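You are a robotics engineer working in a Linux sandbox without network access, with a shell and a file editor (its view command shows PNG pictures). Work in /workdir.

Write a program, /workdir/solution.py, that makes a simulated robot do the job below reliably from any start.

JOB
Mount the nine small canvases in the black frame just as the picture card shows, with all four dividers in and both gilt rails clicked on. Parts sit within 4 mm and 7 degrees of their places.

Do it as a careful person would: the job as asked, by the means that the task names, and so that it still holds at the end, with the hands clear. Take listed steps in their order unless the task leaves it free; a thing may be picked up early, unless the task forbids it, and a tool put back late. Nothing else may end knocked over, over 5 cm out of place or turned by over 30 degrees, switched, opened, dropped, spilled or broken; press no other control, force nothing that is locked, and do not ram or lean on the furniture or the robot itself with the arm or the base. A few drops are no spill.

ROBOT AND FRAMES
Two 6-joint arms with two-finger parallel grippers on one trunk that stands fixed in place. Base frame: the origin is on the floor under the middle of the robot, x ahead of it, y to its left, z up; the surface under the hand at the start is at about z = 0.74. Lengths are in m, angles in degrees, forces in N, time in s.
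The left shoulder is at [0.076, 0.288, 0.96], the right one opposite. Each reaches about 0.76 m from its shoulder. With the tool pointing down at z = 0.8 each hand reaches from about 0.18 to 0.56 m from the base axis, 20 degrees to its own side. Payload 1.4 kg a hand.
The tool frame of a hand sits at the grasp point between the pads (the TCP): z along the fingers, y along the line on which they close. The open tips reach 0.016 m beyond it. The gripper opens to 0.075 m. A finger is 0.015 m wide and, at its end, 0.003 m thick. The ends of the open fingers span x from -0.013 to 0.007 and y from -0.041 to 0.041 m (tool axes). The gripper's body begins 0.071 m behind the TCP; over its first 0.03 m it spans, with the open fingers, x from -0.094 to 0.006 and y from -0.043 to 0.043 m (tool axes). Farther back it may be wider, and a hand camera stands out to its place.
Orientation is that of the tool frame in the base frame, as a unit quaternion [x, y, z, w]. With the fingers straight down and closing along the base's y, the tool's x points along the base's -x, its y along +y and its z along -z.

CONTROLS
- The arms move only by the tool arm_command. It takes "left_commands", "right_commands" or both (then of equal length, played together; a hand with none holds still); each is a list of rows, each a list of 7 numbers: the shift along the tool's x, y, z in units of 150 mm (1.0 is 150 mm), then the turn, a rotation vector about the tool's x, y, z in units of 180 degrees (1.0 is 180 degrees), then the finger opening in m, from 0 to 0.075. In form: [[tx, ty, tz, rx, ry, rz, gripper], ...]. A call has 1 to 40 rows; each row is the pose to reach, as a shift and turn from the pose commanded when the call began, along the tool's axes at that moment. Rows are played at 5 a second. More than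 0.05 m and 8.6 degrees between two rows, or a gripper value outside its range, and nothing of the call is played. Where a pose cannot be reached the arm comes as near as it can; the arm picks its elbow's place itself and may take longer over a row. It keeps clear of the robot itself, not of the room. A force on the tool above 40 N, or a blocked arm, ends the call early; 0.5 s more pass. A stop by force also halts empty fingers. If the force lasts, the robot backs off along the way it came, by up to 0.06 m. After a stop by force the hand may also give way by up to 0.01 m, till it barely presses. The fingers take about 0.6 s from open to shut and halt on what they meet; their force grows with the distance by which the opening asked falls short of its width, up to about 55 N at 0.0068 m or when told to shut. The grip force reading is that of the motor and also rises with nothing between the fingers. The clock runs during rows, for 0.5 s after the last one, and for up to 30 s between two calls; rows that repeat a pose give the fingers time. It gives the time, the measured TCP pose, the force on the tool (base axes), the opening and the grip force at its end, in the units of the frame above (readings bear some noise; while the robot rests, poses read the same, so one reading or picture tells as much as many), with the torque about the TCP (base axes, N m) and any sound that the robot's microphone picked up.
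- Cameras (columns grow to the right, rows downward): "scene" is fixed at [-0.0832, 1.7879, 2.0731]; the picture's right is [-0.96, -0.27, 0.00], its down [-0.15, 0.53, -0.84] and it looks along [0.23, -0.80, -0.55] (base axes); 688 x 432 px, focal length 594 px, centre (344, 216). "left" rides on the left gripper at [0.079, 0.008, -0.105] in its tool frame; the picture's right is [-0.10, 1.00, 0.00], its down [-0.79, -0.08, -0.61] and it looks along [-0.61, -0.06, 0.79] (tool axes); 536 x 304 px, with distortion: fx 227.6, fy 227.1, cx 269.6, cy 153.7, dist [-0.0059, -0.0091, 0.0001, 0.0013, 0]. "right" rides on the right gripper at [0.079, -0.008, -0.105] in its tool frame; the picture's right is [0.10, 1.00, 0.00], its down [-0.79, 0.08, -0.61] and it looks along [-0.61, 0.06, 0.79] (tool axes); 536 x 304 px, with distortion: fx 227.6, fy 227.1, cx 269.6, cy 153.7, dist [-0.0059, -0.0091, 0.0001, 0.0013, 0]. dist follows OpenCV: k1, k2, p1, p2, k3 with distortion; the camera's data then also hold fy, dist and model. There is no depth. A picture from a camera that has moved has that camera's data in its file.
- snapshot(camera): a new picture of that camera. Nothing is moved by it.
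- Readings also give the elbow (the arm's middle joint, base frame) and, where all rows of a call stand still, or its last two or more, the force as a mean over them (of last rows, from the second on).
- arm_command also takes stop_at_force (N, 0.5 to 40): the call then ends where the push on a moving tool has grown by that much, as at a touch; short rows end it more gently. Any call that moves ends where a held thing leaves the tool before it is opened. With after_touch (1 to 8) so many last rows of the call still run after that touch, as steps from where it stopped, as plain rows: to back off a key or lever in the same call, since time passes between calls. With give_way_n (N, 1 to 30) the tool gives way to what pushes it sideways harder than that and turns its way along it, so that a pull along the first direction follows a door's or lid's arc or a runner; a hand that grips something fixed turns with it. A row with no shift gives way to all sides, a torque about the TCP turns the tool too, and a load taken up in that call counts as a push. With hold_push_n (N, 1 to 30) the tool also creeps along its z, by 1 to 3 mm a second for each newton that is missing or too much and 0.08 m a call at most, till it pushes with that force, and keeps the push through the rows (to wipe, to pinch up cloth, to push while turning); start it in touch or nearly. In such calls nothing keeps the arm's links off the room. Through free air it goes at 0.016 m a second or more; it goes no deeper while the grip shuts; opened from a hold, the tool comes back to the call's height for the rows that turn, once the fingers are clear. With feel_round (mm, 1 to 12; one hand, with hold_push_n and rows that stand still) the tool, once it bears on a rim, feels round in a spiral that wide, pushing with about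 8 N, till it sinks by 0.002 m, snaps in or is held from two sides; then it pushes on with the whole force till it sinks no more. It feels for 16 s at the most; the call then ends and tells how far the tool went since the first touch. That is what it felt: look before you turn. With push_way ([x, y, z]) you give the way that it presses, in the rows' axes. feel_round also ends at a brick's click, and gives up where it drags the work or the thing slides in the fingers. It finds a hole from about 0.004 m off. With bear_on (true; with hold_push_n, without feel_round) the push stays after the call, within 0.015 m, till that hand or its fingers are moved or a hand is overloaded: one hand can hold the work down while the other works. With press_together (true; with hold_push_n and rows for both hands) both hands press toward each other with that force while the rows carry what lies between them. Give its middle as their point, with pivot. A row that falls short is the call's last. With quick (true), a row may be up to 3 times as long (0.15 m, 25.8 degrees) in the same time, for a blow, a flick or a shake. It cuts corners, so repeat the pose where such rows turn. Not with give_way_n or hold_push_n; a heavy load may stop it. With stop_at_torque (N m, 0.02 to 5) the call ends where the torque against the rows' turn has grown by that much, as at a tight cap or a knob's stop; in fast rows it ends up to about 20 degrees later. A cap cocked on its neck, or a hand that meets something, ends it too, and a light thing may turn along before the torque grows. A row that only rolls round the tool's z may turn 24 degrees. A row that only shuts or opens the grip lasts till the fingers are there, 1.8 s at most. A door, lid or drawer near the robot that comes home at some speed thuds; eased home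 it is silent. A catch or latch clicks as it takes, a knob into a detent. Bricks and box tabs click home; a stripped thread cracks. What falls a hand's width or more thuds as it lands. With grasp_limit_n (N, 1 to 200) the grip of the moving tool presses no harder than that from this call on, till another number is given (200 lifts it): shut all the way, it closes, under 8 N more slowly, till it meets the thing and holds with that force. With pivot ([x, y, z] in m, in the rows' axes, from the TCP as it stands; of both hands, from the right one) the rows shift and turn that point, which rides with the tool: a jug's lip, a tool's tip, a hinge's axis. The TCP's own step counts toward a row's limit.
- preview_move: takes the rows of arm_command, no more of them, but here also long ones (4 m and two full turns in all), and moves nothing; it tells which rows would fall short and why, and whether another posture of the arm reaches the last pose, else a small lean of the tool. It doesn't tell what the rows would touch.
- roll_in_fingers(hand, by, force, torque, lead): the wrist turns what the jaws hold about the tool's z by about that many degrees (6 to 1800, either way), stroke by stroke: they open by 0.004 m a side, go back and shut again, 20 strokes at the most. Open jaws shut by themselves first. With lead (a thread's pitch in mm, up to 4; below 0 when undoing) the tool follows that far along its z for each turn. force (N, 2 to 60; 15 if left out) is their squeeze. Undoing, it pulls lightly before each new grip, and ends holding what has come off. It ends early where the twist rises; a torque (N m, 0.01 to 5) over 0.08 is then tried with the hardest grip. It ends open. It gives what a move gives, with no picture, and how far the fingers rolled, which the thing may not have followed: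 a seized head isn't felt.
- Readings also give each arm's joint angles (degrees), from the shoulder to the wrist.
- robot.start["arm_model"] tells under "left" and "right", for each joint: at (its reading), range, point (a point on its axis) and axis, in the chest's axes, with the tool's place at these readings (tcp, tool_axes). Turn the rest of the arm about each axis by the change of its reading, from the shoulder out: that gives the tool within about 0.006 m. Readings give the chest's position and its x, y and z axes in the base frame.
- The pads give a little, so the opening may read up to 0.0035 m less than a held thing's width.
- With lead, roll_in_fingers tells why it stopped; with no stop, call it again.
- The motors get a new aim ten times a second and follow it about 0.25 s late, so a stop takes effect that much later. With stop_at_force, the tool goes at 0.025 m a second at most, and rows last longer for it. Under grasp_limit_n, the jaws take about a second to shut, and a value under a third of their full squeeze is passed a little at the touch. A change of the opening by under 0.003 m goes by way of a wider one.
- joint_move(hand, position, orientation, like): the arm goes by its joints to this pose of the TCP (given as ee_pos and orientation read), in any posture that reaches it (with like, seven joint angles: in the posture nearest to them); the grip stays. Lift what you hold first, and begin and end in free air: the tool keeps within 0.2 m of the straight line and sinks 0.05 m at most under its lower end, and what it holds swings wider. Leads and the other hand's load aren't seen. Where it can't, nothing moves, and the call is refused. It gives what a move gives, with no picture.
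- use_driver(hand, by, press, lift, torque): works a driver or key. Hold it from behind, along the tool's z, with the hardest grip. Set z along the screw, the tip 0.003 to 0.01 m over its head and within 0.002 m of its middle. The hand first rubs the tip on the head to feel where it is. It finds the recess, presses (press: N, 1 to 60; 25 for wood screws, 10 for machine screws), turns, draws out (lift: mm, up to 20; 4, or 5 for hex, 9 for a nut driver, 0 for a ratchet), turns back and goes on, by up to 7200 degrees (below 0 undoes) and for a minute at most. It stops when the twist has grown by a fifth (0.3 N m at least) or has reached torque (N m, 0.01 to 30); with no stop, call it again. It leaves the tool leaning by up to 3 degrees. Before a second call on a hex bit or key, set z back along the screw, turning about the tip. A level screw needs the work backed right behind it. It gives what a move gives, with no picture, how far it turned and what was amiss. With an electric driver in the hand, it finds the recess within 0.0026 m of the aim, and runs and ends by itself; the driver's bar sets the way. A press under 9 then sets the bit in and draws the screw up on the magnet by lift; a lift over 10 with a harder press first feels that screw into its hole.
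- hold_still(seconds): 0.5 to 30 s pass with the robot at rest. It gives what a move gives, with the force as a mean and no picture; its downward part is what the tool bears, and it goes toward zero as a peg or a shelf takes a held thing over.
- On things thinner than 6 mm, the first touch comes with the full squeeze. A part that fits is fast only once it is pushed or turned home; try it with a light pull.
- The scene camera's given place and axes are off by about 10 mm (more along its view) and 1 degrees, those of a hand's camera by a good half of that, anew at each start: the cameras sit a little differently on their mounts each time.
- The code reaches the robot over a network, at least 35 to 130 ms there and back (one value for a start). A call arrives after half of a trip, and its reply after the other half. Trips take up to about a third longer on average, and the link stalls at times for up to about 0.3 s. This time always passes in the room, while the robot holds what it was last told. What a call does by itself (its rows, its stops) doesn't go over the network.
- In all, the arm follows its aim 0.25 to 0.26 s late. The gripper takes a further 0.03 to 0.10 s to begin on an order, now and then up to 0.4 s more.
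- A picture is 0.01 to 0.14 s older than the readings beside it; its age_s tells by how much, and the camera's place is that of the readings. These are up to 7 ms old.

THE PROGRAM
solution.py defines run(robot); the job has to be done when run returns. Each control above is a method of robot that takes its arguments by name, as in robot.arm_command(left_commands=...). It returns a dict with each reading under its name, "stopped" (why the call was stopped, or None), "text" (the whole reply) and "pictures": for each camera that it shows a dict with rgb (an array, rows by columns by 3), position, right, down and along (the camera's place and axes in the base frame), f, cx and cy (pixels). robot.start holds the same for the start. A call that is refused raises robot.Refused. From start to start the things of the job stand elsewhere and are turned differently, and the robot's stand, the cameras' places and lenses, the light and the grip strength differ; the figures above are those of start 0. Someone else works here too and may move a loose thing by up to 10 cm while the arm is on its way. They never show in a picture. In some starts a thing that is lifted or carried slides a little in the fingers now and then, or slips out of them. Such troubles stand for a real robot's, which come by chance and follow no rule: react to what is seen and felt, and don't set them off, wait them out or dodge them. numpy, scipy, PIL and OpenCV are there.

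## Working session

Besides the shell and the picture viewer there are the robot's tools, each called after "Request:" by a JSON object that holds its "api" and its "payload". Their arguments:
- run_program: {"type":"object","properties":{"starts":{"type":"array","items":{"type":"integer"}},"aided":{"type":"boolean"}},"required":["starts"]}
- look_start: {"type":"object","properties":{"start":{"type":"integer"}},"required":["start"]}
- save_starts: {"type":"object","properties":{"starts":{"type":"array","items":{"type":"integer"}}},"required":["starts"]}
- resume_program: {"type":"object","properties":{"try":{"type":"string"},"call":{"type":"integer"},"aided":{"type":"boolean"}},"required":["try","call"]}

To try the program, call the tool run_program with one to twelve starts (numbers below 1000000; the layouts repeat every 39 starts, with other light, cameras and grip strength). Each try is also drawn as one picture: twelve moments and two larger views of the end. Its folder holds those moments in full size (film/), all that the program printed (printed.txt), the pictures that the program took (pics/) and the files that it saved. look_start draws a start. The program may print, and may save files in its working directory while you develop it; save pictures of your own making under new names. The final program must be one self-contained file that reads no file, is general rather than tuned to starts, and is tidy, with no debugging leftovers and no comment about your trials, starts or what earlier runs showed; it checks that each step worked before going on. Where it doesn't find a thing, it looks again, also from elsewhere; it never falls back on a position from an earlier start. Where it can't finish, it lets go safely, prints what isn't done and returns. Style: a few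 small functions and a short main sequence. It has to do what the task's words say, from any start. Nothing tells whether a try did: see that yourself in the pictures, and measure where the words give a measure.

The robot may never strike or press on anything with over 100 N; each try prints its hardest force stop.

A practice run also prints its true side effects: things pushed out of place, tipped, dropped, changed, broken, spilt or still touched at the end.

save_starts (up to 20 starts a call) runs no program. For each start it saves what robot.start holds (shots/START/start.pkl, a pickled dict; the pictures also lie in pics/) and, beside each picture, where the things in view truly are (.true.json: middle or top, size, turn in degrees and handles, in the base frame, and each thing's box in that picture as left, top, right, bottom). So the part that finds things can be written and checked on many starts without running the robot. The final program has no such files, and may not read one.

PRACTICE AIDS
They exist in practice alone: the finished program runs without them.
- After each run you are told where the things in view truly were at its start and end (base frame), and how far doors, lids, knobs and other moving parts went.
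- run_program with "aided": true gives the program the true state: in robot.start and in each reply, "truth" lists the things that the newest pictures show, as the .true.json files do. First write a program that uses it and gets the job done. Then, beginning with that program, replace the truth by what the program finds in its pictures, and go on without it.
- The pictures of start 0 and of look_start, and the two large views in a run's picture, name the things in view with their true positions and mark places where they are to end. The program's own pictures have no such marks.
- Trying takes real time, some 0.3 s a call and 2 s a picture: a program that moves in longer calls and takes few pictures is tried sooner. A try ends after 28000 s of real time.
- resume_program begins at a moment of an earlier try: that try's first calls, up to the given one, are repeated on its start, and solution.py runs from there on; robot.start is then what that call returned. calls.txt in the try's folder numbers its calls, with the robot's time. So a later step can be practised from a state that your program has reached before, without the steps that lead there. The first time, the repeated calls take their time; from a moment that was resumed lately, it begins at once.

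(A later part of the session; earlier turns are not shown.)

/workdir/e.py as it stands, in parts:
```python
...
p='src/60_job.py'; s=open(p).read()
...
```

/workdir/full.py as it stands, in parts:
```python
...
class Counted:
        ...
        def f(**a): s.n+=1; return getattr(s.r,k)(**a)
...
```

Request:
{"api": "run_program", "payload": {"starts": [143,312,313,314,315,316,317,318,319,320,321,322]}}

```text
start 143: the program ran to its end; ended at 1374 s after 598 calls; force stops 0; side effects: none; picture: runs/052_start143/film.png
truly, at the start (base frame, m): floater frame middle [0.458, 0.024, 0.751], turned -91.0 degrees; short divider middle [0.489, 0.335, 0.757], turned -106.0 degrees; long divider middle [0.476, 0.293, 0.757], turned -106.0 degrees; short divider middle [0.464, 0.251, 0.757], turned -106.0 degrees; long divider middle [0.452, 0.209, 0.757], turned -106.0 degrees; moon canvas middle [0.421, -0.391, 0.751], turned 100.0 degrees; cloud canvas middle [0.3, -0.425, 0.751], turned 25.0 degrees; bird canvas middle [0.267, -0.029, 0.751], turned 44.0 degrees; mountain canvas middle [0.543, -0.156, 0.751], turned 33.0 degrees; sun canvas middle [0.443, -0.179, 0.751], turned 19.0 degrees; barn canvas middle [0.429, -0.311, 0.751], turned 92.0 degrees; lake canvas middle [0.528, -0.263, 0.751], turned -88.0 degrees; tree canvas middle [0.271, -0.253, 0.751], turned -76.0 degrees; field canvas middle [0.563, -0.392, 0.751], turned 160.0 degrees; gilt rail middle [0.363, 0.502, 0.747], turned -88.0 degrees; gilt rail middle [0.516, 0.414, 0.747], turned -94.0 degrees
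truly, at the end (base frame, m): floater frame middle [0.384, -0.005, 0.751], turned -92.0 degrees; short divider middle [0.383, -0.037, 0.751], turned -92.0 degrees; long divider middle [0.418, -0.006, 0.751], turned 178.0 degrees; short divider middle [0.385, 0.028, 0.751], turned -92.0 degrees; long divider middle [0.351, -0.004, 0.751], turned 179.0 degrees; moon canvas middle [0.452, 0.059, 0.757], turned -92.0 degrees; cloud canvas middle [0.451, -0.006, 0.757], turned -91.0 degrees; bird canvas middle [0.448, -0.072, 0.757], turned -91.0 degrees; mountain canvas middle [0.386, 0.059, 0.757], turned -92.0 degrees; sun canvas middle [0.384, -0.005, 0.757], turned -92.0 degrees; barn canvas middle [0.381, -0.071, 0.757], turned -91.0 degrees; lake canvas middle [0.319, 0.061, 0.757], turned -92.0 degrees; tree canvas middle [0.318, -0.004, 0.757], turned -92.0 degrees; field canvas middle [0.316, -0.067, 0.757], turned -92.0 degrees; gilt rail middle [0.381, -0.113, 0.763], turned -92.0 degrees; gilt rail middle [0.387, 0.103, 0.763], turned -92.0 degrees
All parts are mounted, and both rails are clicked on.

start 312: the program ran to its end; ended at 1397 s after 589 calls; force stops 0; side effects: none; picture: runs/052_start312/film.png
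truly, at the start (base frame, m): floater frame middle [0.464, -0.027, 0.751], turned -89.0 degrees; short divider middle [0.474, 0.272, 0.757], turned -90.0 degrees; long divider middle [0.474, 0.228, 0.757], turned -90.0 degrees; short divider middle [0.474, 0.184, 0.757], turned -90.0 degrees; long divider middle [0.474, 0.14, 0.757], turned -90.0 degrees; moon canvas middle [0.566, -0.335, 0.751], turned 4.0 degrees; cloud canvas middle [0.334, -0.335, 0.751], turned -126.0 degrees; bird canvas middle [0.547, -0.226, 0.751], turned 84.0 degrees; mountain canvas middle [0.694, -0.394, 0.751], turned -90.0 degrees; sun canvas middle [0.359, -0.222, 0.751], turned -156.0 degrees; barn canvas middle [0.745, -0.273, 0.751], turned 155.0 degrees; lake canvas middle [0.597, -0.46, 0.751], turned -175.0 degrees; tree canvas middle [0.46, -0.473, 0.751], turned -71.0 degrees; field canvas middle [0.446, -0.248, 0.751], turned 35.0 degrees; gilt rail middle [0.385, 0.329, 0.747], turned -87.0 degrees; gilt rail middle [0.591, 0.388, 0.747], turned -136.0 degrees
truly, at the end (base frame, m): floater frame middle [0.389, -0.023, 0.751], turned -88.0 degrees; short divider middle [0.39, -0.056, 0.751], turned -88.0 degrees; long divider middle [0.422, -0.022, 0.751], turned -178.0 degrees; short divider middle [0.388, 0.01, 0.751], turned -88.0 degrees; long divider middle [0.356, -0.024, 0.751], turned -178.0 degrees; moon canvas middle [0.452, 0.046, 0.757], turned -88.0 degrees; cloud canvas middle [0.455, -0.021, 0.757], turned -87.0 degrees; bird canvas middle [0.457, -0.086, 0.757], turned -88.0 degrees; mountain canvas middle [0.385, 0.043, 0.757], turned -88.0 degrees; sun canvas middle [0.388, -0.024, 0.757], turned -88.0 degrees; barn canvas middle [0.39, -0.089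, 0.757], turned -88.0 degrees; lake canvas middle [0.321, 0.039, 0.757], turned -88.0 degrees; tree canvas middle [0.322, -0.026, 0.757], turned -88.0 degrees; field canvas middle [0.324, -0.09, 0.757], turned -88.0 degrees; gilt rail middle [0.385, 0.085, 0.763], turned -88.0 degrees; gilt rail middle [0.393, -0.131, 0.763], turned -88.0 degrees
All parts are mounted, and both rails are clicked on.

start 313: the program ran to its end; ended at 1387 s after 609 calls; force stops 0; side effects: none; picture: runs/052_start313/film.png
truly, at the start (base frame, m): floater frame middle [0.443, -0.124, 0.751], turned -90.0 degrees; short divider middle [0.437, 0.168, 0.757], turned -90.0 degrees; long divider middle [0.437, 0.124, 0.757], turned -90.0 degrees; short divider middle [0.437, 0.08, 0.757], turned -90.0 degrees; long divider middle [0.437, 0.036, 0.757], turned -90.0 degrees; moon canvas middle [0.631, -0.411, 0.751], turned -170.0 degrees; cloud canvas middle [0.539, -0.568, 0.751], turned -144.0 degrees; bird canvas middle [0.427, -0.568, 0.751], turned 170.0 degrees; mountain canvas middle [0.433, -0.475, 0.751], turned -107.0 degrees; sun canvas middle [0.449, -0.314, 0.751], turned 103.0 degrees; barn canvas middle [0.312, -0.461, 0.751], turned -3.0 degrees; lake canvas middle [0.267, -0.285, 0.751], turned 29.0 degrees; tree canvas middle [0.618, -0.235, 0.751], turned -18.0 degrees; field canvas middle [0.308, -0.384, 0.751], turned -3.0 degrees; gilt rail middle [0.384, 0.252, 0.747], turned -89.0 degrees; gilt rail middle [0.458, 0.341, 0.747], turned 64.0 degrees
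truly, at the end (base frame, m): floater frame middle [0.415, -0.122, 0.751], turned -91.0 degrees; short divider middle [0.414, -0.155, 0.751], turned -91.0 degrees; long divider middle [0.448, -0.123, 0.751], turned -1.0 degrees; short divider middle [0.416, -0.09, 0.751], turned -91.0 degrees; long divider middle [0.382, -0.121, 0.751], turned -1.0 degrees; moon canvas middle [0.481, -0.059, 0.757], turned -91.0 degrees; cloud canvas middle [0.483, -0.124, 0.757], turned -91.0 degrees; bird canvas middle [0.479, -0.191, 0.757], turned -91.0 degrees; mountain canvas middle [0.415, -0.057, 0.757], turned -91.0 degrees; sun canvas middle [0.414, -0.122, 0.757], turned -91.0 degrees; barn canvas middle [0.414, -0.188, 0.757], turned -91.0 degrees; lake canvas middle [0.35, -0.056, 0.757], turned -91.0 degrees; tree canvas middle [0.348, -0.121, 0.757], turned -92.0 degrees; field canvas middle [0.348, -0.185, 0.757], turned -91.0 degrees; gilt rail middle [0.418, -0.014, 0.763], turned -91.0 degrees; gilt rail middle [0.413, -0.23, 0.763], turned -92.0 degrees
All parts are mounted, and both rails are clicked on.

start 314: the program ran to its end; ended at 1325 s after 577 calls; force stops 0; side effects: none; picture: runs/052_start314/film.png
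truly, at the start (base frame, m): floater frame middle [0.469, 0.017, 0.751], turned -92.0 degrees; short divider middle [0.483, 0.318, 0.757], turned -95.0 degrees; long divider middle [0.48, 0.274, 0.757], turned -95.0 degrees; short divider middle [0.476, 0.23, 0.757], turned -95.0 degrees; long divider middle [0.473, 0.186, 0.757], turned -95.0 degrees; moon canvas middle [0.499, -0.428, 0.751], turned 99.0 degrees; cloud canvas middle [0.472, -0.346, 0.751], turned 70.0 degrees; bird canvas middle [0.451, -0.189, 0.751], turned -60.0 degrees; mountain canvas middle [0.342, -0.295, 0.751], turned 65.0 degrees; sun canvas middle [0.371, -0.392, 0.751], turned 100.0 degrees; barn canvas middle [0.332, -0.195, 0.751], turned -4.0 degrees; lake canvas middle [0.705, -0.271, 0.751], turned -179.0 degrees; tree canvas middle [0.557, -0.156, 0.751], turned 2.0 degrees; field canvas middle [0.646, -0.376, 0.751], turned -2.0 degrees; gilt rail middle [0.427, 0.381, 0.747], turned -92.0 degrees; gilt rail middle [0.5, 0.483, 0.747], turned -87.0 degrees
truly, at the end (base frame, m): floater frame middle [0.39, 0.001, 0.751], turned -91.0 degrees; long divider middle [0.422, 0.0, 0.751], turned 179.0 degrees; short divider middle [0.39, 0.033, 0.751], turned -91.0 degrees; long divider middle [0.357, 0.002, 0.751], turned 179.0 degrees; moon canvas middle [0.456, 0.066, 0.757], turned -91.0 degrees; cloud canvas middle [0.455, -0.001, 0.757], turned -92.0 degrees; mountain canvas middle [0.391, 0.067, 0.757], turned -92.0 degrees; sun canvas middle [0.389, 0.001, 0.757], turned -91.0 degrees; lake canvas middle [0.324, 0.067, 0.757], turned -91.0 degrees; tree canvas middle [0.323, 0.002, 0.757], turned -92.0 degrees; gilt rail middle [0.392, 0.109, 0.763], turned -91.0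 degrees; canvas ledge middle [0.409, 0.66, 0.749], turned -90.0 degrees; rimmed roller middle [0.46, -0.56, 0.767], turned -90.0 degrees; roller cradle middle [0.498, -0.56, 0.754], turned -90.0 degrees; top clamp middle [0.497, 0.66, 0.752], turned -90.0 degrees; key roller middle [0.536, -0.573, 0.767], turned -90.0 degrees
All parts are mounted, and both rails are clicked on.

start 315: the program ran to its end; ended at 1904 s after 756 calls; force stops 0; side effects: none; picture: runs/052_start315/film.png
truly, at the start (base frame, m): floater frame middle [0.538, -0.135, 0.751], turned -90.0 degrees; short divider middle [0.518, 0.161, 0.757], turned -96.0 degrees; long divider middle [0.513, 0.117, 0.757], turned -96.0 degrees; short divider middle [0.509, 0.073, 0.757], turned -96.0 degrees; long divider middle [0.505, 0.029, 0.757], turned -96.0 degrees; moon canvas middle [0.542, -0.386, 0.751], turned 94.0 degrees; cloud canvas middle [0.448, -0.37, 0.751], turned -33.0 degrees; bird canvas middle [0.395, -0.524, 0.751], turned 69.0 degrees; mountain canvas middle [0.718, -0.571, 0.751], turned -134.0 degrees; sun canvas middle [0.503, -0.494, 0.751], turned -105.0 degrees; barn canvas middle [0.56, -0.309, 0.751], turned 125.0 degrees; lake canvas middle [0.602, -0.47, 0.751], turned -1.0 degrees; tree canvas middle [0.752, -0.354, 0.751], turned -67.0 degrees; field canvas middle [0.795, -0.458, 0.751], turned -36.0 degrees; gilt rail middle [0.476, 0.223, 0.747], turned -96.0 degrees; gilt rail middle [0.509, 0.341, 0.747], turned -104.0 degrees
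truly, at the end (base frame, m): floater frame middle [0.399, -0.134, 0.751], turned -90.0 degrees; short divider middle [0.399, -0.167, 0.751], turned -90.0 degrees; long divider middle [0.432, -0.134, 0.751], turned 180.0 degrees; short divider middle [0.399, -0.102, 0.751], turned -90.0 degrees; long divider middle [0.366, -0.134, 0.751], turned -180.0 degrees; moon canvas middle [0.464, -0.069, 0.757], turned -90.0 degrees; cloud canvas middle [0.466, -0.134, 0.757], turned -90.0 degrees; bird canvas middle [0.465, -0.2, 0.757], turned -90.0 degrees; mountain canvas middle [0.397, -0.069, 0.757], turned -90.0 degrees; sun canvas middle [0.398, -0.134, 0.757], turned -90.0 degrees; barn canvas middle [0.399, -0.2, 0.757], turned -90.0 degrees; lake canvas middle [0.333, -0.07, 0.757], turned -90.0 degrees; tree canvas middle [0.332, -0.135, 0.757], turned -90.0 degrees; field canvas middle [0.333, -0.198, 0.757], turned -90.0 degrees; gilt rail middle [0.399, -0.026, 0.763], turned -90.0 degrees; gilt rail middle [0.399, -0.242, 0.763], turned 90.0 degrees
All parts are mounted, and both rails are clicked on.

start 316: the program ran to its end; ended at 1273 s after 561 calls; force stops 0; side effects: none; picture: runs/052_start316/film.png
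truly, at the start (base frame, m): floater frame middle [0.428, 0.018, 0.751], turned -94.0 degrees; short divider middle [0.312, 0.332, 0.757], turned -80.0 degrees; long divider middle [0.32, 0.289, 0.757], turned -80.0 degrees; short divider middle [0.328, 0.246, 0.757], turned -80.0 degrees; long divider middle [0.336, 0.202, 0.757], turned -80.0 degrees; moon canvas middle [0.37, -0.335, 0.751], turned 39.0 degrees; cloud canvas middle [0.251, -0.206, 0.751], turned -72.0 degrees; bird canvas middle [0.238, -0.033, 0.751], turned 122.0 degrees; mountain canvas middle [0.458, -0.367, 0.751], turned -39.0 degrees; sun canvas middle [0.359, -0.429, 0.751], turned 110.0 degrees; barn canvas middle [0.247, -0.357, 0.751], turned -155.0 degrees; lake canvas middle [0.636, -0.222, 0.751], turned 142.0 degrees; tree canvas middle [0.645, -0.317, 0.751], turned -129.0 degrees; field canvas middle [0.359, -0.162, 0.751], turned 31.0 degrees; gilt rail middle [0.41, 0.507, 0.747], turned -86.0 degrees; gilt rail middle [0.32, 0.435, 0.747], turned 79.0 degrees
truly, at the end (base frame, m): floater frame middle [0.406, 0.003, 0.751], turned -93.0 degrees; short divider middle [0.405, -0.029, 0.751], turned -93.0 degrees; long divider middle [0.439, 0.002, 0.751], turned 177.0 degrees; long divider middle [0.373, 0.005, 0.751], turned 177.0 degrees; cloud canvas middle [0.473, 0.0, 0.757], turned -92.0 degrees; bird canvas middle [0.468, -0.065, 0.757], turned -93.0 degrees; sun canvas middle [0.405, 0.004, 0.757], turned -93.0 degrees; barn canvas middle [0.402, -0.063, 0.757], turned -93.0 degrees; lake canvas middle [0.342, 0.071, 0.757], turned -93.0 degrees; tree canvas middle [0.34, 0.006, 0.757], turned -93.0 degrees; field canvas middle [0.336, -0.058, 0.757], turned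 -93.0 degrees; gilt rail middle [0.401, -0.105, 0.763], turned -93.0 degrees; gilt rail middle [0.411, 0.111, 0.763], turned 87.0 degrees; rimmed roller middle [0.36, -0.56, 0.767], turned -90.0 degrees; canvas ledge middle [0.309, 0.66, 0.749], turned -90.0 degrees; roller cradle middle [0.398, -0.56, 0.754], turned -90.0 degrees
A step is taken again: the fingers missed the mountain canvas
All parts are mounted, and both rails are clicked on.

start 317: the program ran to its end; ended at 1352 s after 582 calls; force stops 0; side effects: none; picture: runs/052_start317/film.png
truly, at the start (base frame, m): floater frame middle [0.368, -0.053, 0.751], turned -91.0 degrees; short divider middle [0.407, 0.258, 0.757], turned -83.0 degrees; long divider middle [0.413, 0.214, 0.757], turned -83.0 degrees; short divider middle [0.418, 0.17, 0.757], turned -83.0 degrees; long divider middle [0.424, 0.127, 0.757], turned -83.0 degrees; moon canvas middle [0.403, -0.494, 0.751], turned 6.0 degrees; cloud canvas middle [0.219, -0.409, 0.751], turned -52.0 degrees; bird canvas middle [0.348, -0.412, 0.751], turned 106.0 degrees; mountain canvas middle [0.55, -0.194, 0.751], turned 1.0 degrees; sun canvas middle [0.55, -0.318, 0.751], turned 140.0 degrees; barn canvas middle [0.367, -0.317, 0.751], turned -26.0 degrees; lake canvas middle [0.676, -0.416, 0.751], turned 97.0 degrees; tree canvas middle [0.452, -0.27, 0.751], turned 78.0 degrees; field canvas middle [0.271, -0.322, 0.751], turned -40.0 degrees; gilt rail middle [0.335, 0.343, 0.747], turned -85.0 degrees; gilt rail middle [0.436, 0.447, 0.747], turned 101.0 degrees
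truly, at the end (base frame, m): floater frame middle [0.364, -0.053, 0.751], turned -91.0 degrees; short divider middle [0.363, -0.086, 0.751], turned -91.0 degrees; long divider middle [0.397, -0.053, 0.751], turned 179.0 degrees; short divider middle [0.364, -0.02, 0.751], turned -91.0 degrees; long divider middle [0.33, -0.053, 0.751], turned 179.0 degrees; moon canvas middle [0.43, 0.011, 0.757], turned -90.0 degrees; cloud canvas middle [0.429, -0.054, 0.757], turned -91.0 degrees; bird canvas middle [0.428, -0.119, 0.757], turned -91.0 degrees; mountain canvas middle [0.364, 0.012, 0.757], turned -90.0 degrees; sun canvas middle [0.363, -0.054, 0.757], turned -91.0 degrees; barn canvas middle [0.362, -0.12, 0.757], turned -91.0 degrees; lake canvas middle [0.297, 0.012, 0.757], turned -91.0 degrees; tree canvas middle [0.297, -0.052, 0.757], turned -91.0 degrees; field canvas middle [0.296, -0.117, 0.757], turned -91.0 degrees; gilt rail middle [0.365, 0.055, 0.763], turned -91.0 degrees; gilt rail middle [0.362, -0.161, 0.763], turned -91.0 degrees
A step is taken again: the fingers missed the gilt rail
A step is taken again: the fingers missed the gilt rail
All parts are mounted, and both rails are clicked on.

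start 318: the program ran to its end; ended at 1481 s after 635 calls; force stops 0; side effects: none; picture: runs/052_start318/film.png
truly, at the start (base frame, m): floater frame middle [0.476, -0.047, 0.751], turned 171.0 degrees; short divider middle [0.37, 0.342, 0.757], turned -89.0 degrees; long divider middle [0.371, 0.298, 0.757], turned -89.0 degrees; short divider middle [0.372, 0.254, 0.757], turned -89.0 degrees; long divider middle [0.373, 0.21, 0.757], turned -89.0 degrees; moon canvas middle [0.278, -0.015, 0.751], turned -92.0 degrees; cloud canvas middle [0.426, -0.383, 0.751], turned -83.0 degrees; bird canvas middle [0.5, -0.392, 0.751], turned -87.0 degrees; mountain canvas middle [0.579, -0.267, 0.751], turned -136.0 degrees; sun canvas middle [0.325, -0.398, 0.751], turned 172.0 degrees; barn canvas middle [0.374, -0.287, 0.751], turned 141.0 degrees; lake canvas middle [0.59, -0.383, 0.751], turned -82.0 degrees; tree canvas middle [0.29, -0.301, 0.751], turned 172.0 degrees; field canvas middle [0.271, -0.176, 0.751], turned -139.0 degrees; gilt rail middle [0.441, 0.137, 0.747], turned 97.0 degrees; gilt rail middle [0.615, 0.444, 0.747], turned -39.0 degrees
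truly, at the end (base frame, m): floater frame middle [0.386, -0.032, 0.751], turned 171.0 degrees; short divider middle [0.418, -0.037, 0.751], turned 171.0 degrees; long divider middle [0.38, -0.064, 0.751], turned -99.0 degrees; short divider middle [0.353, -0.027, 0.751], turned 171.0 degrees; long divider middle [0.391, 0.0, 0.751], turned -99.0 degrees; moon canvas middle [0.44, -0.106, 0.757], turned 170.0 degrees; cloud canvas middle [0.374, -0.097, 0.757], turned 170.0 degrees; bird canvas middle [0.31, -0.087, 0.757], turned 171.0 degrees; mountain canvas middle [0.449, -0.043, 0.757], turned 171.0 degrees; sun canvas middle [0.385, -0.033, 0.757], turned 171.0 degrees; barn canvas middle [0.321, -0.022, 0.757], turned 171.0 degrees; lake canvas middle [0.46, 0.022, 0.757], turned 171.0 degrees; tree canvas middle [0.396, 0.033, 0.757], turned 170.0 degrees; field canvas middle [0.332, 0.043, 0.757], turned 170.0 degrees; gilt rail middle [0.279, -0.014, 0.763], turned -9.0 degrees; gilt rail middle [0.492, -0.05, 0.763], turned 170.0 degrees
All parts are mounted, and both rails are clicked on.

start 319: the program ran to its end; ended at 1462 s after 621 calls; force stops 0; side effects: none; picture: runs/052_start319/film.png
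truly, at the start (base frame, m): floater frame middle [0.34, -0.037, 0.751], turned 178.0 degrees; short divider middle [0.387, 0.261, 0.757], turned -92.0 degrees; long divider middle [0.386, 0.217, 0.757], turned -92.0 degrees; short divider middle [0.384, 0.173, 0.757], turned -92.0 degrees; long divider middle [0.382, 0.13, 0.757], turned -92.0 degrees; moon canvas middle [0.446, -0.216, 0.751], turned 110.0 degrees; cloud canvas middle [0.525, -0.397, 0.751], turned 166.0 degrees; bird canvas middle [0.545, -0.502, 0.751], turned -166.0 degrees; mountain canvas middle [0.328, -0.394, 0.751], turned 90.0 degrees; sun canvas middle [0.232, -0.232, 0.751], turned -8.0 degrees; barn canvas middle [0.351, -0.213, 0.751], turned 62.0 degrees; lake canvas middle [0.336, -0.324, 0.751], turned 84.0 degrees; tree canvas middle [0.242, -0.313, 0.751], turned -55.0 degrees; field canvas middle [0.248, -0.414, 0.751], turned -115.0 degrees; gilt rail middle [0.479, 0.328, 0.747], turned -82.0 degrees; gilt rail middle [0.337, 0.405, 0.747], turned -99.0 degrees
truly, at the end (base frame, m): floater frame middle [0.349, -0.039, 0.751], turned 178.0 degrees; short divider middle [0.317, -0.038, 0.751], turned 178.0 degrees; long divider middle [0.348, -0.072, 0.751], turned -92.0 degrees; short divider middle [0.382, -0.041, 0.751], turned 178.0 degrees; long divider middle [0.351, -0.007, 0.751], turned -92.0 degrees; moon canvas middle [0.412, -0.107, 0.757], turned 178.0 degrees; cloud canvas middle [0.346, -0.106, 0.757], turned 178.0 degrees; bird canvas middle [0.281, -0.104, 0.757], turned 178.0 degrees; mountain canvas middle [0.414, -0.043, 0.757], turned 177.0 degrees; sun canvas middle [0.35, -0.04, 0.757], turned 178.0 degrees; barn canvas middle [0.283, -0.038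, 0.757], turned 178.0 degrees; lake canvas middle [0.416, 0.023, 0.757], turned 178.0 degrees; tree canvas middle [0.352, 0.025, 0.757], turned 178.0 degrees; field canvas middle [0.286, 0.028, 0.757], turned 178.0 degrees; gilt rail middle [0.457, -0.043, 0.763], turned 178.0 degrees; gilt rail middle [0.241, -0.036, 0.763], turned 178.0 degrees
All parts are mounted, and both rails are clicked on.

start 320: the program ran to its end; ended at 1407 s after 593 calls; force stops 0; side effects: none; picture: runs/052_start320/film.png
truly, at the start (base frame, m): floater frame middle [0.392, 0.069, 0.751], turned -86.0 degrees; short divider middle [0.438, 0.366, 0.757], turned -90.0 degrees; long divider middle [0.438, 0.322, 0.757], turned -90.0 degrees; short divider middle [0.438, 0.278, 0.757], turned -90.0 degrees; long divider middle [0.438, 0.234, 0.757], turned -90.0 degrees; moon canvas middle [0.607, -0.253, 0.751], turned -135.0 degrees; cloud canvas middle [0.402, -0.229, 0.751], turned 14.0 degrees; bird canvas middle [0.371, -0.114, 0.751], turned -70.0 degrees; mountain canvas middle [0.51, -0.27, 0.751], turned -12.0 degrees; sun canvas middle [0.364, -0.312, 0.751], turned 113.0 degrees; barn canvas middle [0.271, -0.162, 0.751], turned -56.0 degrees; lake canvas middle [0.596, -0.099, 0.751], turned 161.0 degrees; tree canvas middle [0.453, -0.103, 0.751], turned -179.0 degrees; field canvas middle [0.551, -0.37, 0.751], turned -114.0 degrees; gilt rail middle [0.426, 0.434, 0.747], turned -90.0 degrees; gilt rail middle [0.434, 0.516, 0.747], turned -114.0 degrees
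truly, at the end (base frame, m): floater frame middle [0.386, 0.067, 0.751], turned -86.0 degrees; short divider middle [0.388, 0.034, 0.751], turned -86.0 degrees; long divider middle [0.418, 0.069, 0.751], turned -176.0 degrees; short divider middle [0.384, 0.099, 0.751], turned -86.0 degrees; long divider middle [0.353, 0.065, 0.751], turned -176.0 degrees; cloud canvas middle [0.452, 0.071, 0.757], turned -86.0 degrees; bird canvas middle [0.455, 0.004, 0.757], turned -86.0 degrees; mountain canvas middle [0.382, 0.133, 0.757], turned -86.0 degrees; sun canvas middle [0.385, 0.067, 0.757], turned -86.0 degrees; barn canvas middle [0.39, 0.001, 0.757], turned -86.0 degrees; lake canvas middle [0.315, 0.127, 0.757], turned -87.0 degrees; tree canvas middle [0.32, 0.062, 0.757], turned -86.0 degrees; field canvas middle [0.323, -0.002, 0.757], turned -86.0 degrees; gilt rail middle [0.379, 0.175, 0.763], turned -86.0 degrees; gilt rail middle [0.393, -0.041, 0.763], turned -86.0 degrees; rimmed roller middle [0.41, -0.51, 0.767], turned -90.0 degrees
All parts are mounted, and both rails are clicked on.

start 321: the program ran to its end; ended at 1468 s after 622 calls; force stops 0; side effects: none; picture: runs/052_start321/film.png
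truly, at the start (base frame, m): floater frame middle [0.524, -0.042, 0.751], turned -100.0 degrees; short divider middle [0.488, 0.266, 0.757], turned -90.0 degrees; long divider middle [0.488, 0.222, 0.757], turned -90.0 degrees; short divider middle [0.488, 0.178, 0.757], turned -90.0 degrees; long divider middle [0.488, 0.134, 0.757], turned -90.0 degrees; moon canvas middle [0.305, -0.399, 0.751], turned -63.0 degrees; cloud canvas middle [0.413, -0.355, 0.751], turned -85.0 degrees; bird canvas middle [0.334, -0.127, 0.751], turned -114.0 degrees; mountain canvas middle [0.698, -0.434, 0.751], turned 42.0 degrees; sun canvas middle [0.33, 0.063, 0.751], turned -34.0 degrees; barn canvas middle [0.535, -0.359, 0.751], turned 31.0 degrees; lake canvas middle [0.499, -0.48, 0.751], turned 119.0 degrees; tree canvas middle [0.528, -0.261, 0.751], turned 86.0 degrees; field canvas middle [0.332, -0.209, 0.751], turned 167.0 degrees; gilt rail middle [0.55, 0.388, 0.747], turned -80.0 degrees; gilt rail middle [0.434, 0.331, 0.747], turned -93.0 degrees
truly, at the end (base frame, m): floater frame middle [0.392, -0.021, 0.751], turned -101.0 degrees; short divider middle [0.386, -0.053, 0.751], turned -101.0 degrees; long divider middle [0.425, -0.027, 0.751], turned 169.0 degrees; short divider middle [0.399, 0.011, 0.751], turned -101.0 degrees; long divider middle [0.36, -0.014, 0.751], turned 169.0 degrees; moon canvas middle [0.469, 0.031, 0.757], turned -101.0 degrees; cloud canvas middle [0.457, -0.034, 0.757], turned -101.0 degrees; bird canvas middle [0.445, -0.098, 0.757], turned -100.0 degrees; mountain canvas middle [0.405, 0.045, 0.757], turned -101.0 degrees; sun canvas middle [0.391, -0.021, 0.757], turned -101.0 degrees; barn canvas middle [0.381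, -0.085, 0.757], turned -101.0 degrees; lake canvas middle [0.34, 0.055, 0.757], turned -101.0 degrees; tree canvas middle [0.327, -0.009, 0.757], turned -101.0 degrees; field canvas middle [0.314, -0.071, 0.757], turned -101.0 degrees; gilt rail middle [0.372, -0.127, 0.763], turned -101.0 degrees; gilt rail middle [0.413, 0.085, 0.763], turned -101.0 degrees
All parts are mounted, and both rails are clicked on.

start 322: the program ran to its end; ended at 1477 s after 626 calls; force stops 0; side effects: none; picture: runs/052_start322/film.png
truly, at the start (base frame, m): floater frame middle [0.419, 0.069, 0.751], turned -93.0 degrees; short divider middle [0.43, 0.369, 0.757], turned -91.0 degrees; long divider middle [0.429, 0.325, 0.757], turned -91.0 degrees; short divider middle [0.428, 0.281, 0.757], turned -91.0 degrees; long divider middle [0.427, 0.237, 0.757], turned -91.0 degrees; moon canvas middle [0.238, 0.012, 0.751], turned 81.0 degrees; cloud canvas middle [0.35, -0.35, 0.751], turned 24.0 degrees; bird canvas middle [0.404, -0.153, 0.751], turned 118.0 degrees; mountain canvas middle [0.641, -0.171, 0.751], turned 2.0 degrees; sun canvas middle [0.314, -0.257, 0.751], turned 114.0 degrees; barn canvas middle [0.503, -0.392, 0.751], turned 12.0 degrees; lake canvas middle [0.268, -0.12, 0.751], turned 160.0 degrees; tree canvas middle [0.509, -0.11, 0.751], turned 0.0 degrees; field canvas middle [0.511, -0.288, 0.751], turned -179.0 degrees; gilt rail middle [0.488, 0.477, 0.747], turned 101.0 degrees; gilt rail middle [0.356, 0.554, 0.747], turned -88.0 degrees
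truly, at the end (base frame, m): floater frame middle [0.411, 0.067, 0.751], turned -93.0 degrees; short divider middle [0.413, 0.1, 0.751], turned -93.0 degrees; long divider middle [0.444, 0.066, 0.751], turned 177.0 degrees; short divider middle [0.41, 0.035, 0.751], turned 87.0 degrees; long divider middle [0.378, 0.069, 0.751], turned 177.0 degrees; moon canvas middle [0.48, 0.131, 0.757], turned -93.0 degrees; cloud canvas middle [0.477, 0.064, 0.757], turned -93.0 degrees; bird canvas middle [0.473, -0.001, 0.757], turned -93.0 degrees; mountain canvas middle [0.413, 0.134, 0.757], turned -92.0 degrees; sun canvas middle [0.411, 0.067, 0.757], turned -92.0 degrees; barn canvas middle [0.407, 0.0, 0.757], turned -93.0 degrees; lake canvas middle [0.348, 0.135, 0.757], turned -93.0 degrees; tree canvas middle [0.346, 0.071, 0.757], turned -93.0 degrees; field canvas middle [0.341, 0.006, 0.757], turned -93.0 degrees; gilt rail middle [0.417, 0.175, 0.763], turned 87.0 degrees; gilt rail middle [0.406, -0.041, 0.763], turned -93.0 degrees
A step is taken again: the grey divider is not in the fingers
All parts are mounted, and both rails are clicked on.
```

```bash
cd /workdir; ls runs/052_start314 runs/052_start314/film; cat > chk52.py <<'E'
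import numpy as np,re
D={
143:"F .384 -.005 -92;s .383 -.037 -92;l .418 -.006 178;s .385 .028 -92;l .351 -.004 179;0 .452 .059 -92;1 .451 -.006 -91;2 .448 -.072 -91;3 .386 .059 -92;4 .384 -.005 -92;5 .381 -.071 -91;6 .319 .061 -92;7 .318 -.004 -92;8 .316 -.067 -92;r .381 -.113 -92;r .387 .103 -92",
312:"F .389 -.023 -88;s .39 -.056 -88;l .422 -.022 -178;s .388 .01 -88;l .356 -.024 -178;0 .452 .046 -88;1 .455 -.021 -87;2 .457 -.086 -88;3 .385 .043 -88;4 .388 -.024 -88;5 .39 -.089 -88;6 .321 .039 -88;7 .322 -.026 -88;8 .324 -.09 -88;r .385 .085 -88;r .393 -.131 -88",
313:"F .415 -.122 -91;s .414 -.155 -91;l .448 -.123 -1;s .416 -.09 -91;l .382 -.121 -1;0 .481 -.059 -91;1 .483 -.124 -91;2 .479 -.191 -91;3 .415 -.057 -91;4 .414 -.122 -91;5 .414 -.188 -91;6 .35 -.056 -91;7 .348 -.121 -92;8 .348 -.185 -91;r .418 -.014 -91;r .413 -.23 -92",
314:"F .39 .001 -91;l .422 0 179;s .39 .033 -91;l .357 .002 179;0 .456 .066 -91;1 .455 -.001 -92;3 .391 .067 -92;4 .389 .001 -91;6 .324 .067 -91;7 .323 .002 -92;r .392 .109 -91",
315:"F .399 -.134 -90;s .399 -.167 -90;l .432 -.134 180;s .399 -.102 -90;l .366 -.134 -180;0 .464 -.069 -90;1 .466 -.134 -90;2 .465 -.2 -90;3 .397 -.069 -90;4 .398 -.134 -90;5 .399 -.2 -90;6 .333 -.07 -90;7 .332 -.135 -90;8 .333 -.198 -90;r .399 -.026 -90;r .399 -.242 90",
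316:"F .406 .003 -93;s .405 -.029 -93;l .439 .002 177;l .373 .005 177;1 .473 0 -92;2 .468 -.065 -93;4 .405 .004 -93;5 .402 -.063 -93;6 .342 .071 -93;7 .34 .006 -93;8 .336 -.058 -93;r .401 -.105 -93;r .411 .111 87",
317:"F .364 -.053 -91;s .363 -.086 -91;l .397 -.053 179;s .364 -.02 -91;l .33 -.053 179;0 .43 .011 -90;1 .429 -.054 -91;2 .428 -.119 -91;3 .364 .012 -90;4 .363 -.054 -91;5 .362 -.12 -91;6 .297 .012 -91;7 .297 -.052 -91;8 .296 -.117 -91;r .365 .055 -91;r .362 -.161 -91",
318:"F .386 -.032 171;s .418 -.037 171;l .38 -.064 -99;s .353 -.027 171;l .391 0 -99;0 .44 -.106 170;1 .374 -.097 170;2 .31 -.087 171;3 .449 -.043 171;4 .385 -.033 171;5 .321 -.022 171;6 .46 .022 171;7 .396 .033 170;8 .332 .043 170;r .279 -.014 -9;r .492 -.05 170",
319:"F .349 -.039 178;s .317 -.038 178;l .348 -.072 -92;s .382 -.041 178;l .351 -.007 -92;0 .412 -.107 178;1 .346 -.106 178;2 .281 -.104 178;3 .414 -.043 177;4 .35 -.04 178;5 .283 -.038 178;6 .416 .023 178;7 .352 .025 178;8 .286 .028 178;r .457 -.043 178;r .241 -.036 178",
320:"F .386 .067 -86;s .388 .034 -86;l .418 .069 -176;s .384 .099 -86;l .353 .065 -176;1 .452 .071 -86;2 .455 .004 -86;3 .382 .133 -86;4 .385 .067 -86;5 .39 .001 -86;6 .315 .127 -87;7 .32 .062 -86;8 .323 -.002 -86;r .379 .175 -86;r .393 -.041 -86",
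321:"F .392 -.021 -101;s .386 -.053 -101;l .425 -.027 169;s .399 .011 -101;l .36 -.014 169;0 .469 .031 -101;1 .457 -.034 -101;2 .445 -.098 -100;3 .405 .045 -101;4 .391 -.021 -101;5 .381 -.085 -101;6 .34 .055 -101;7 .327 -.009 -101;8 .314 -.071 -101;r .372 -.127 -101;r .413 .085 -101",
322:"F .411 .067 -93;s .413 .1 -93;l .444 .066 177;s .41 .035 87;l .378 .069 177;0 .48 .131 -93;1 .477 .064 -93;2 .473 -.001 -93;3 .413 .134 -92;4 .411 .067 -92;5 .407 0 -93;6 .348 .135 -93;7 .346 .071 -93;8 .341 .006 -93;r .417 .175 87;r .406 -.041 -93"}
for s,t in D.items():
    it=[x.split() for x in t.split(';')]; F=np.array(it[0][1:],float); a=np.radians(F[2]); R=np.array([[np.cos(a),np.sin(a)],[-np.sin(a),np.cos(a)]])
    worst=(0,'');wy=0
    for k,*v in it[1:]:
        v=np.array(v,float); p=R@(v[:2]-F[:2])*1000
        if k=='s': e=np.hypot(abs(p[0])-33,p[1]); dy=(v[2]-F[2]+90)%180-90
        elif k=='l': e=np.hypot(abs(p[1])-33,p[0]); dy=(v[2]-F[2])%180-90
        elif k=='r': e=np.hypot(abs(p[0])-108,p[1]); dy=(v[2]-F[2]+90)%180-90
        else:
            k=int(k); e=np.hypot(p[0]-66*(k%3-1),p[1]-66*(1-k//3)); dy=(v[2]-F[2]+180)%360-180
        worst=max(worst,(round(e,1),str(k))); wy=max(wy,abs(dy))
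    print(s,len(it)-1,'parts; worst mm',worst,'worst deg',wy)
E
python3 chk52.py
```

```text
runs/052_start314:
calls.txt
film
film.png
pics
printed.txt
solution.py

runs/052_start314/film:
00_0s.png
01_39s.png
02_82s.png
03_147s.png
04_215s.png
05_301s.png
06_466s.png
07_642s.png
08_846s.png
09_997s.png
10_1173s.png
11_1325s.png
143 15 parts; worst mm (np.float64(2.6), '6') worst deg 1.0
312 15 parts; worst mm (np.float64(1.8), '8') worst deg 1.0
313 15 parts; worst mm (np.float64(2.2), '1') worst deg 1.0
314 10 parts; worst mm (np.float64(1.6), '6') worst deg 1.0
315 15 parts; worst mm (np.float64(2.2), '3') worst deg 0
316 12 parts; worst mm (np.float64(2.1), '6') worst deg 1.0
317 15 parts; worst mm (np.float64(3.0), '6') worst deg 1.0
318 15 parts; worst mm (np.float64(2.3), '3') worst deg 1.0
319 15 parts; worst mm (np.float64(2.1), '7') worst deg 1.0
320 14 parts; worst mm (np.float64(2.3), '8') worst deg 1.0
321 15 parts; worst mm (np.float64(2.3), '8') worst deg 1.0
322 15 parts; worst mm (np.float64(1.8), '3') worst deg 1.0
```

View /workdir/runs/052_start314/film.png

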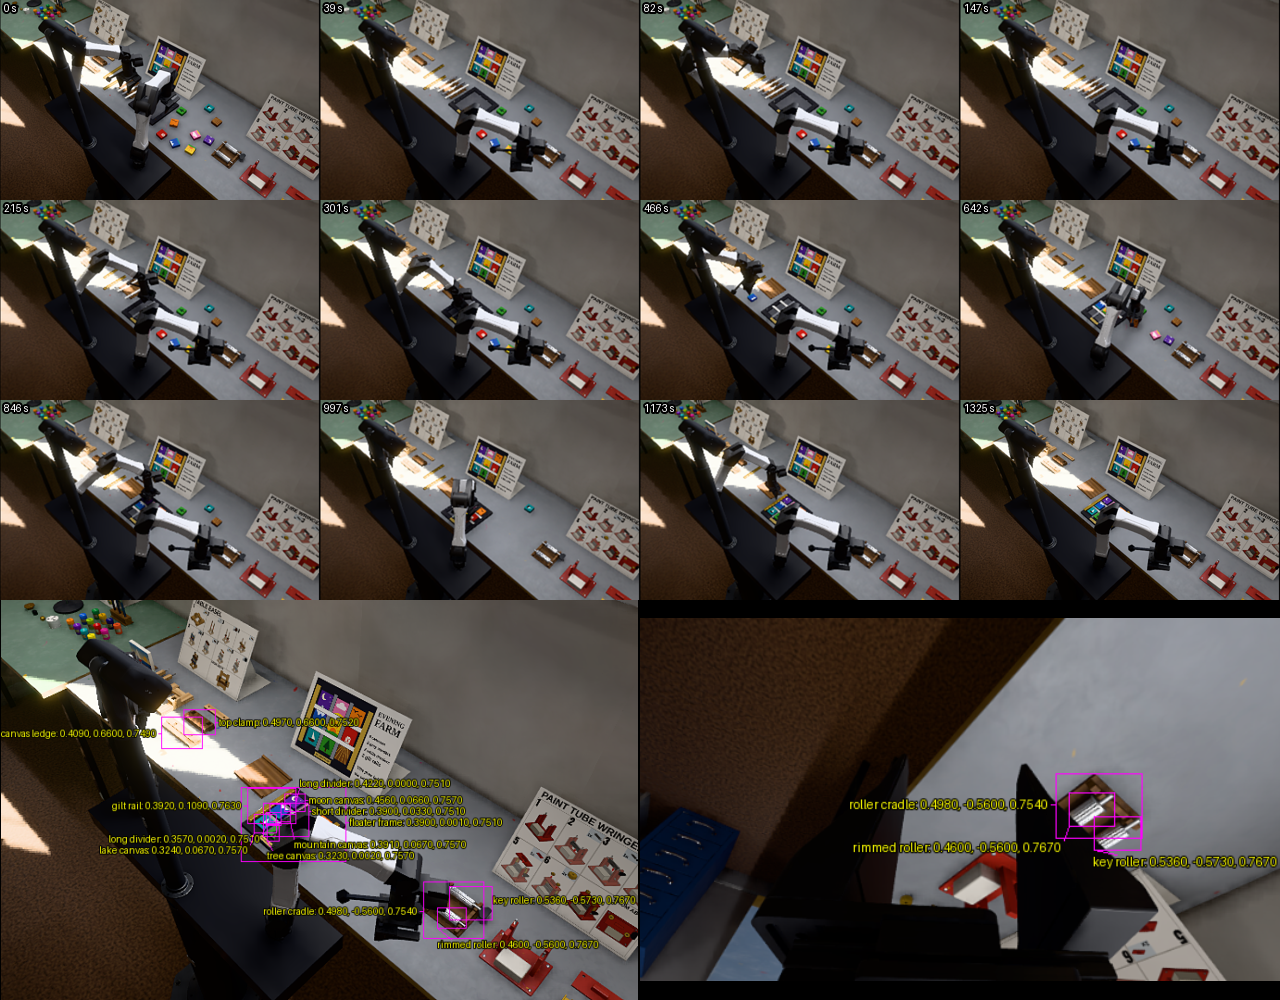

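```bash
cd /workdir && python3 - <<'E'
import glob,cv2,numpy as np
rows=[]
for s in (314,316,320):
    fs=sorted(glob.glob(f'runs/052_start{s}/pics/*.png'),key=lambda f:int(f.split('/')[-1].split('_')[0]))[-2:]
    print(fs)
    ims=[cv2.resize((255*(cv2.imread(f)/255.)**0.7).astype(np.uint8),None,fx=1.5,fy=1.5,interpolation=cv2.INTER_CUBIC) for f in fs]
    for im in ims: cv2.putText(im,str(s),(5,25),0,0.8,(0,255,255),2)
    rows.append(np.hstack(ims))
cv2.imwrite('v/end52.png',np.vstack(rows))
E
```

```text
['runs/052_start314/pics/631_left.png', 'runs/052_start314/pics/633_left.png']
['runs/052_start316/pics/613_left.png', 'runs/052_start316/pics/615_left.png']
['runs/052_start320/pics/648_left.png', 'runs/052_start320/pics/650_left.png']
```

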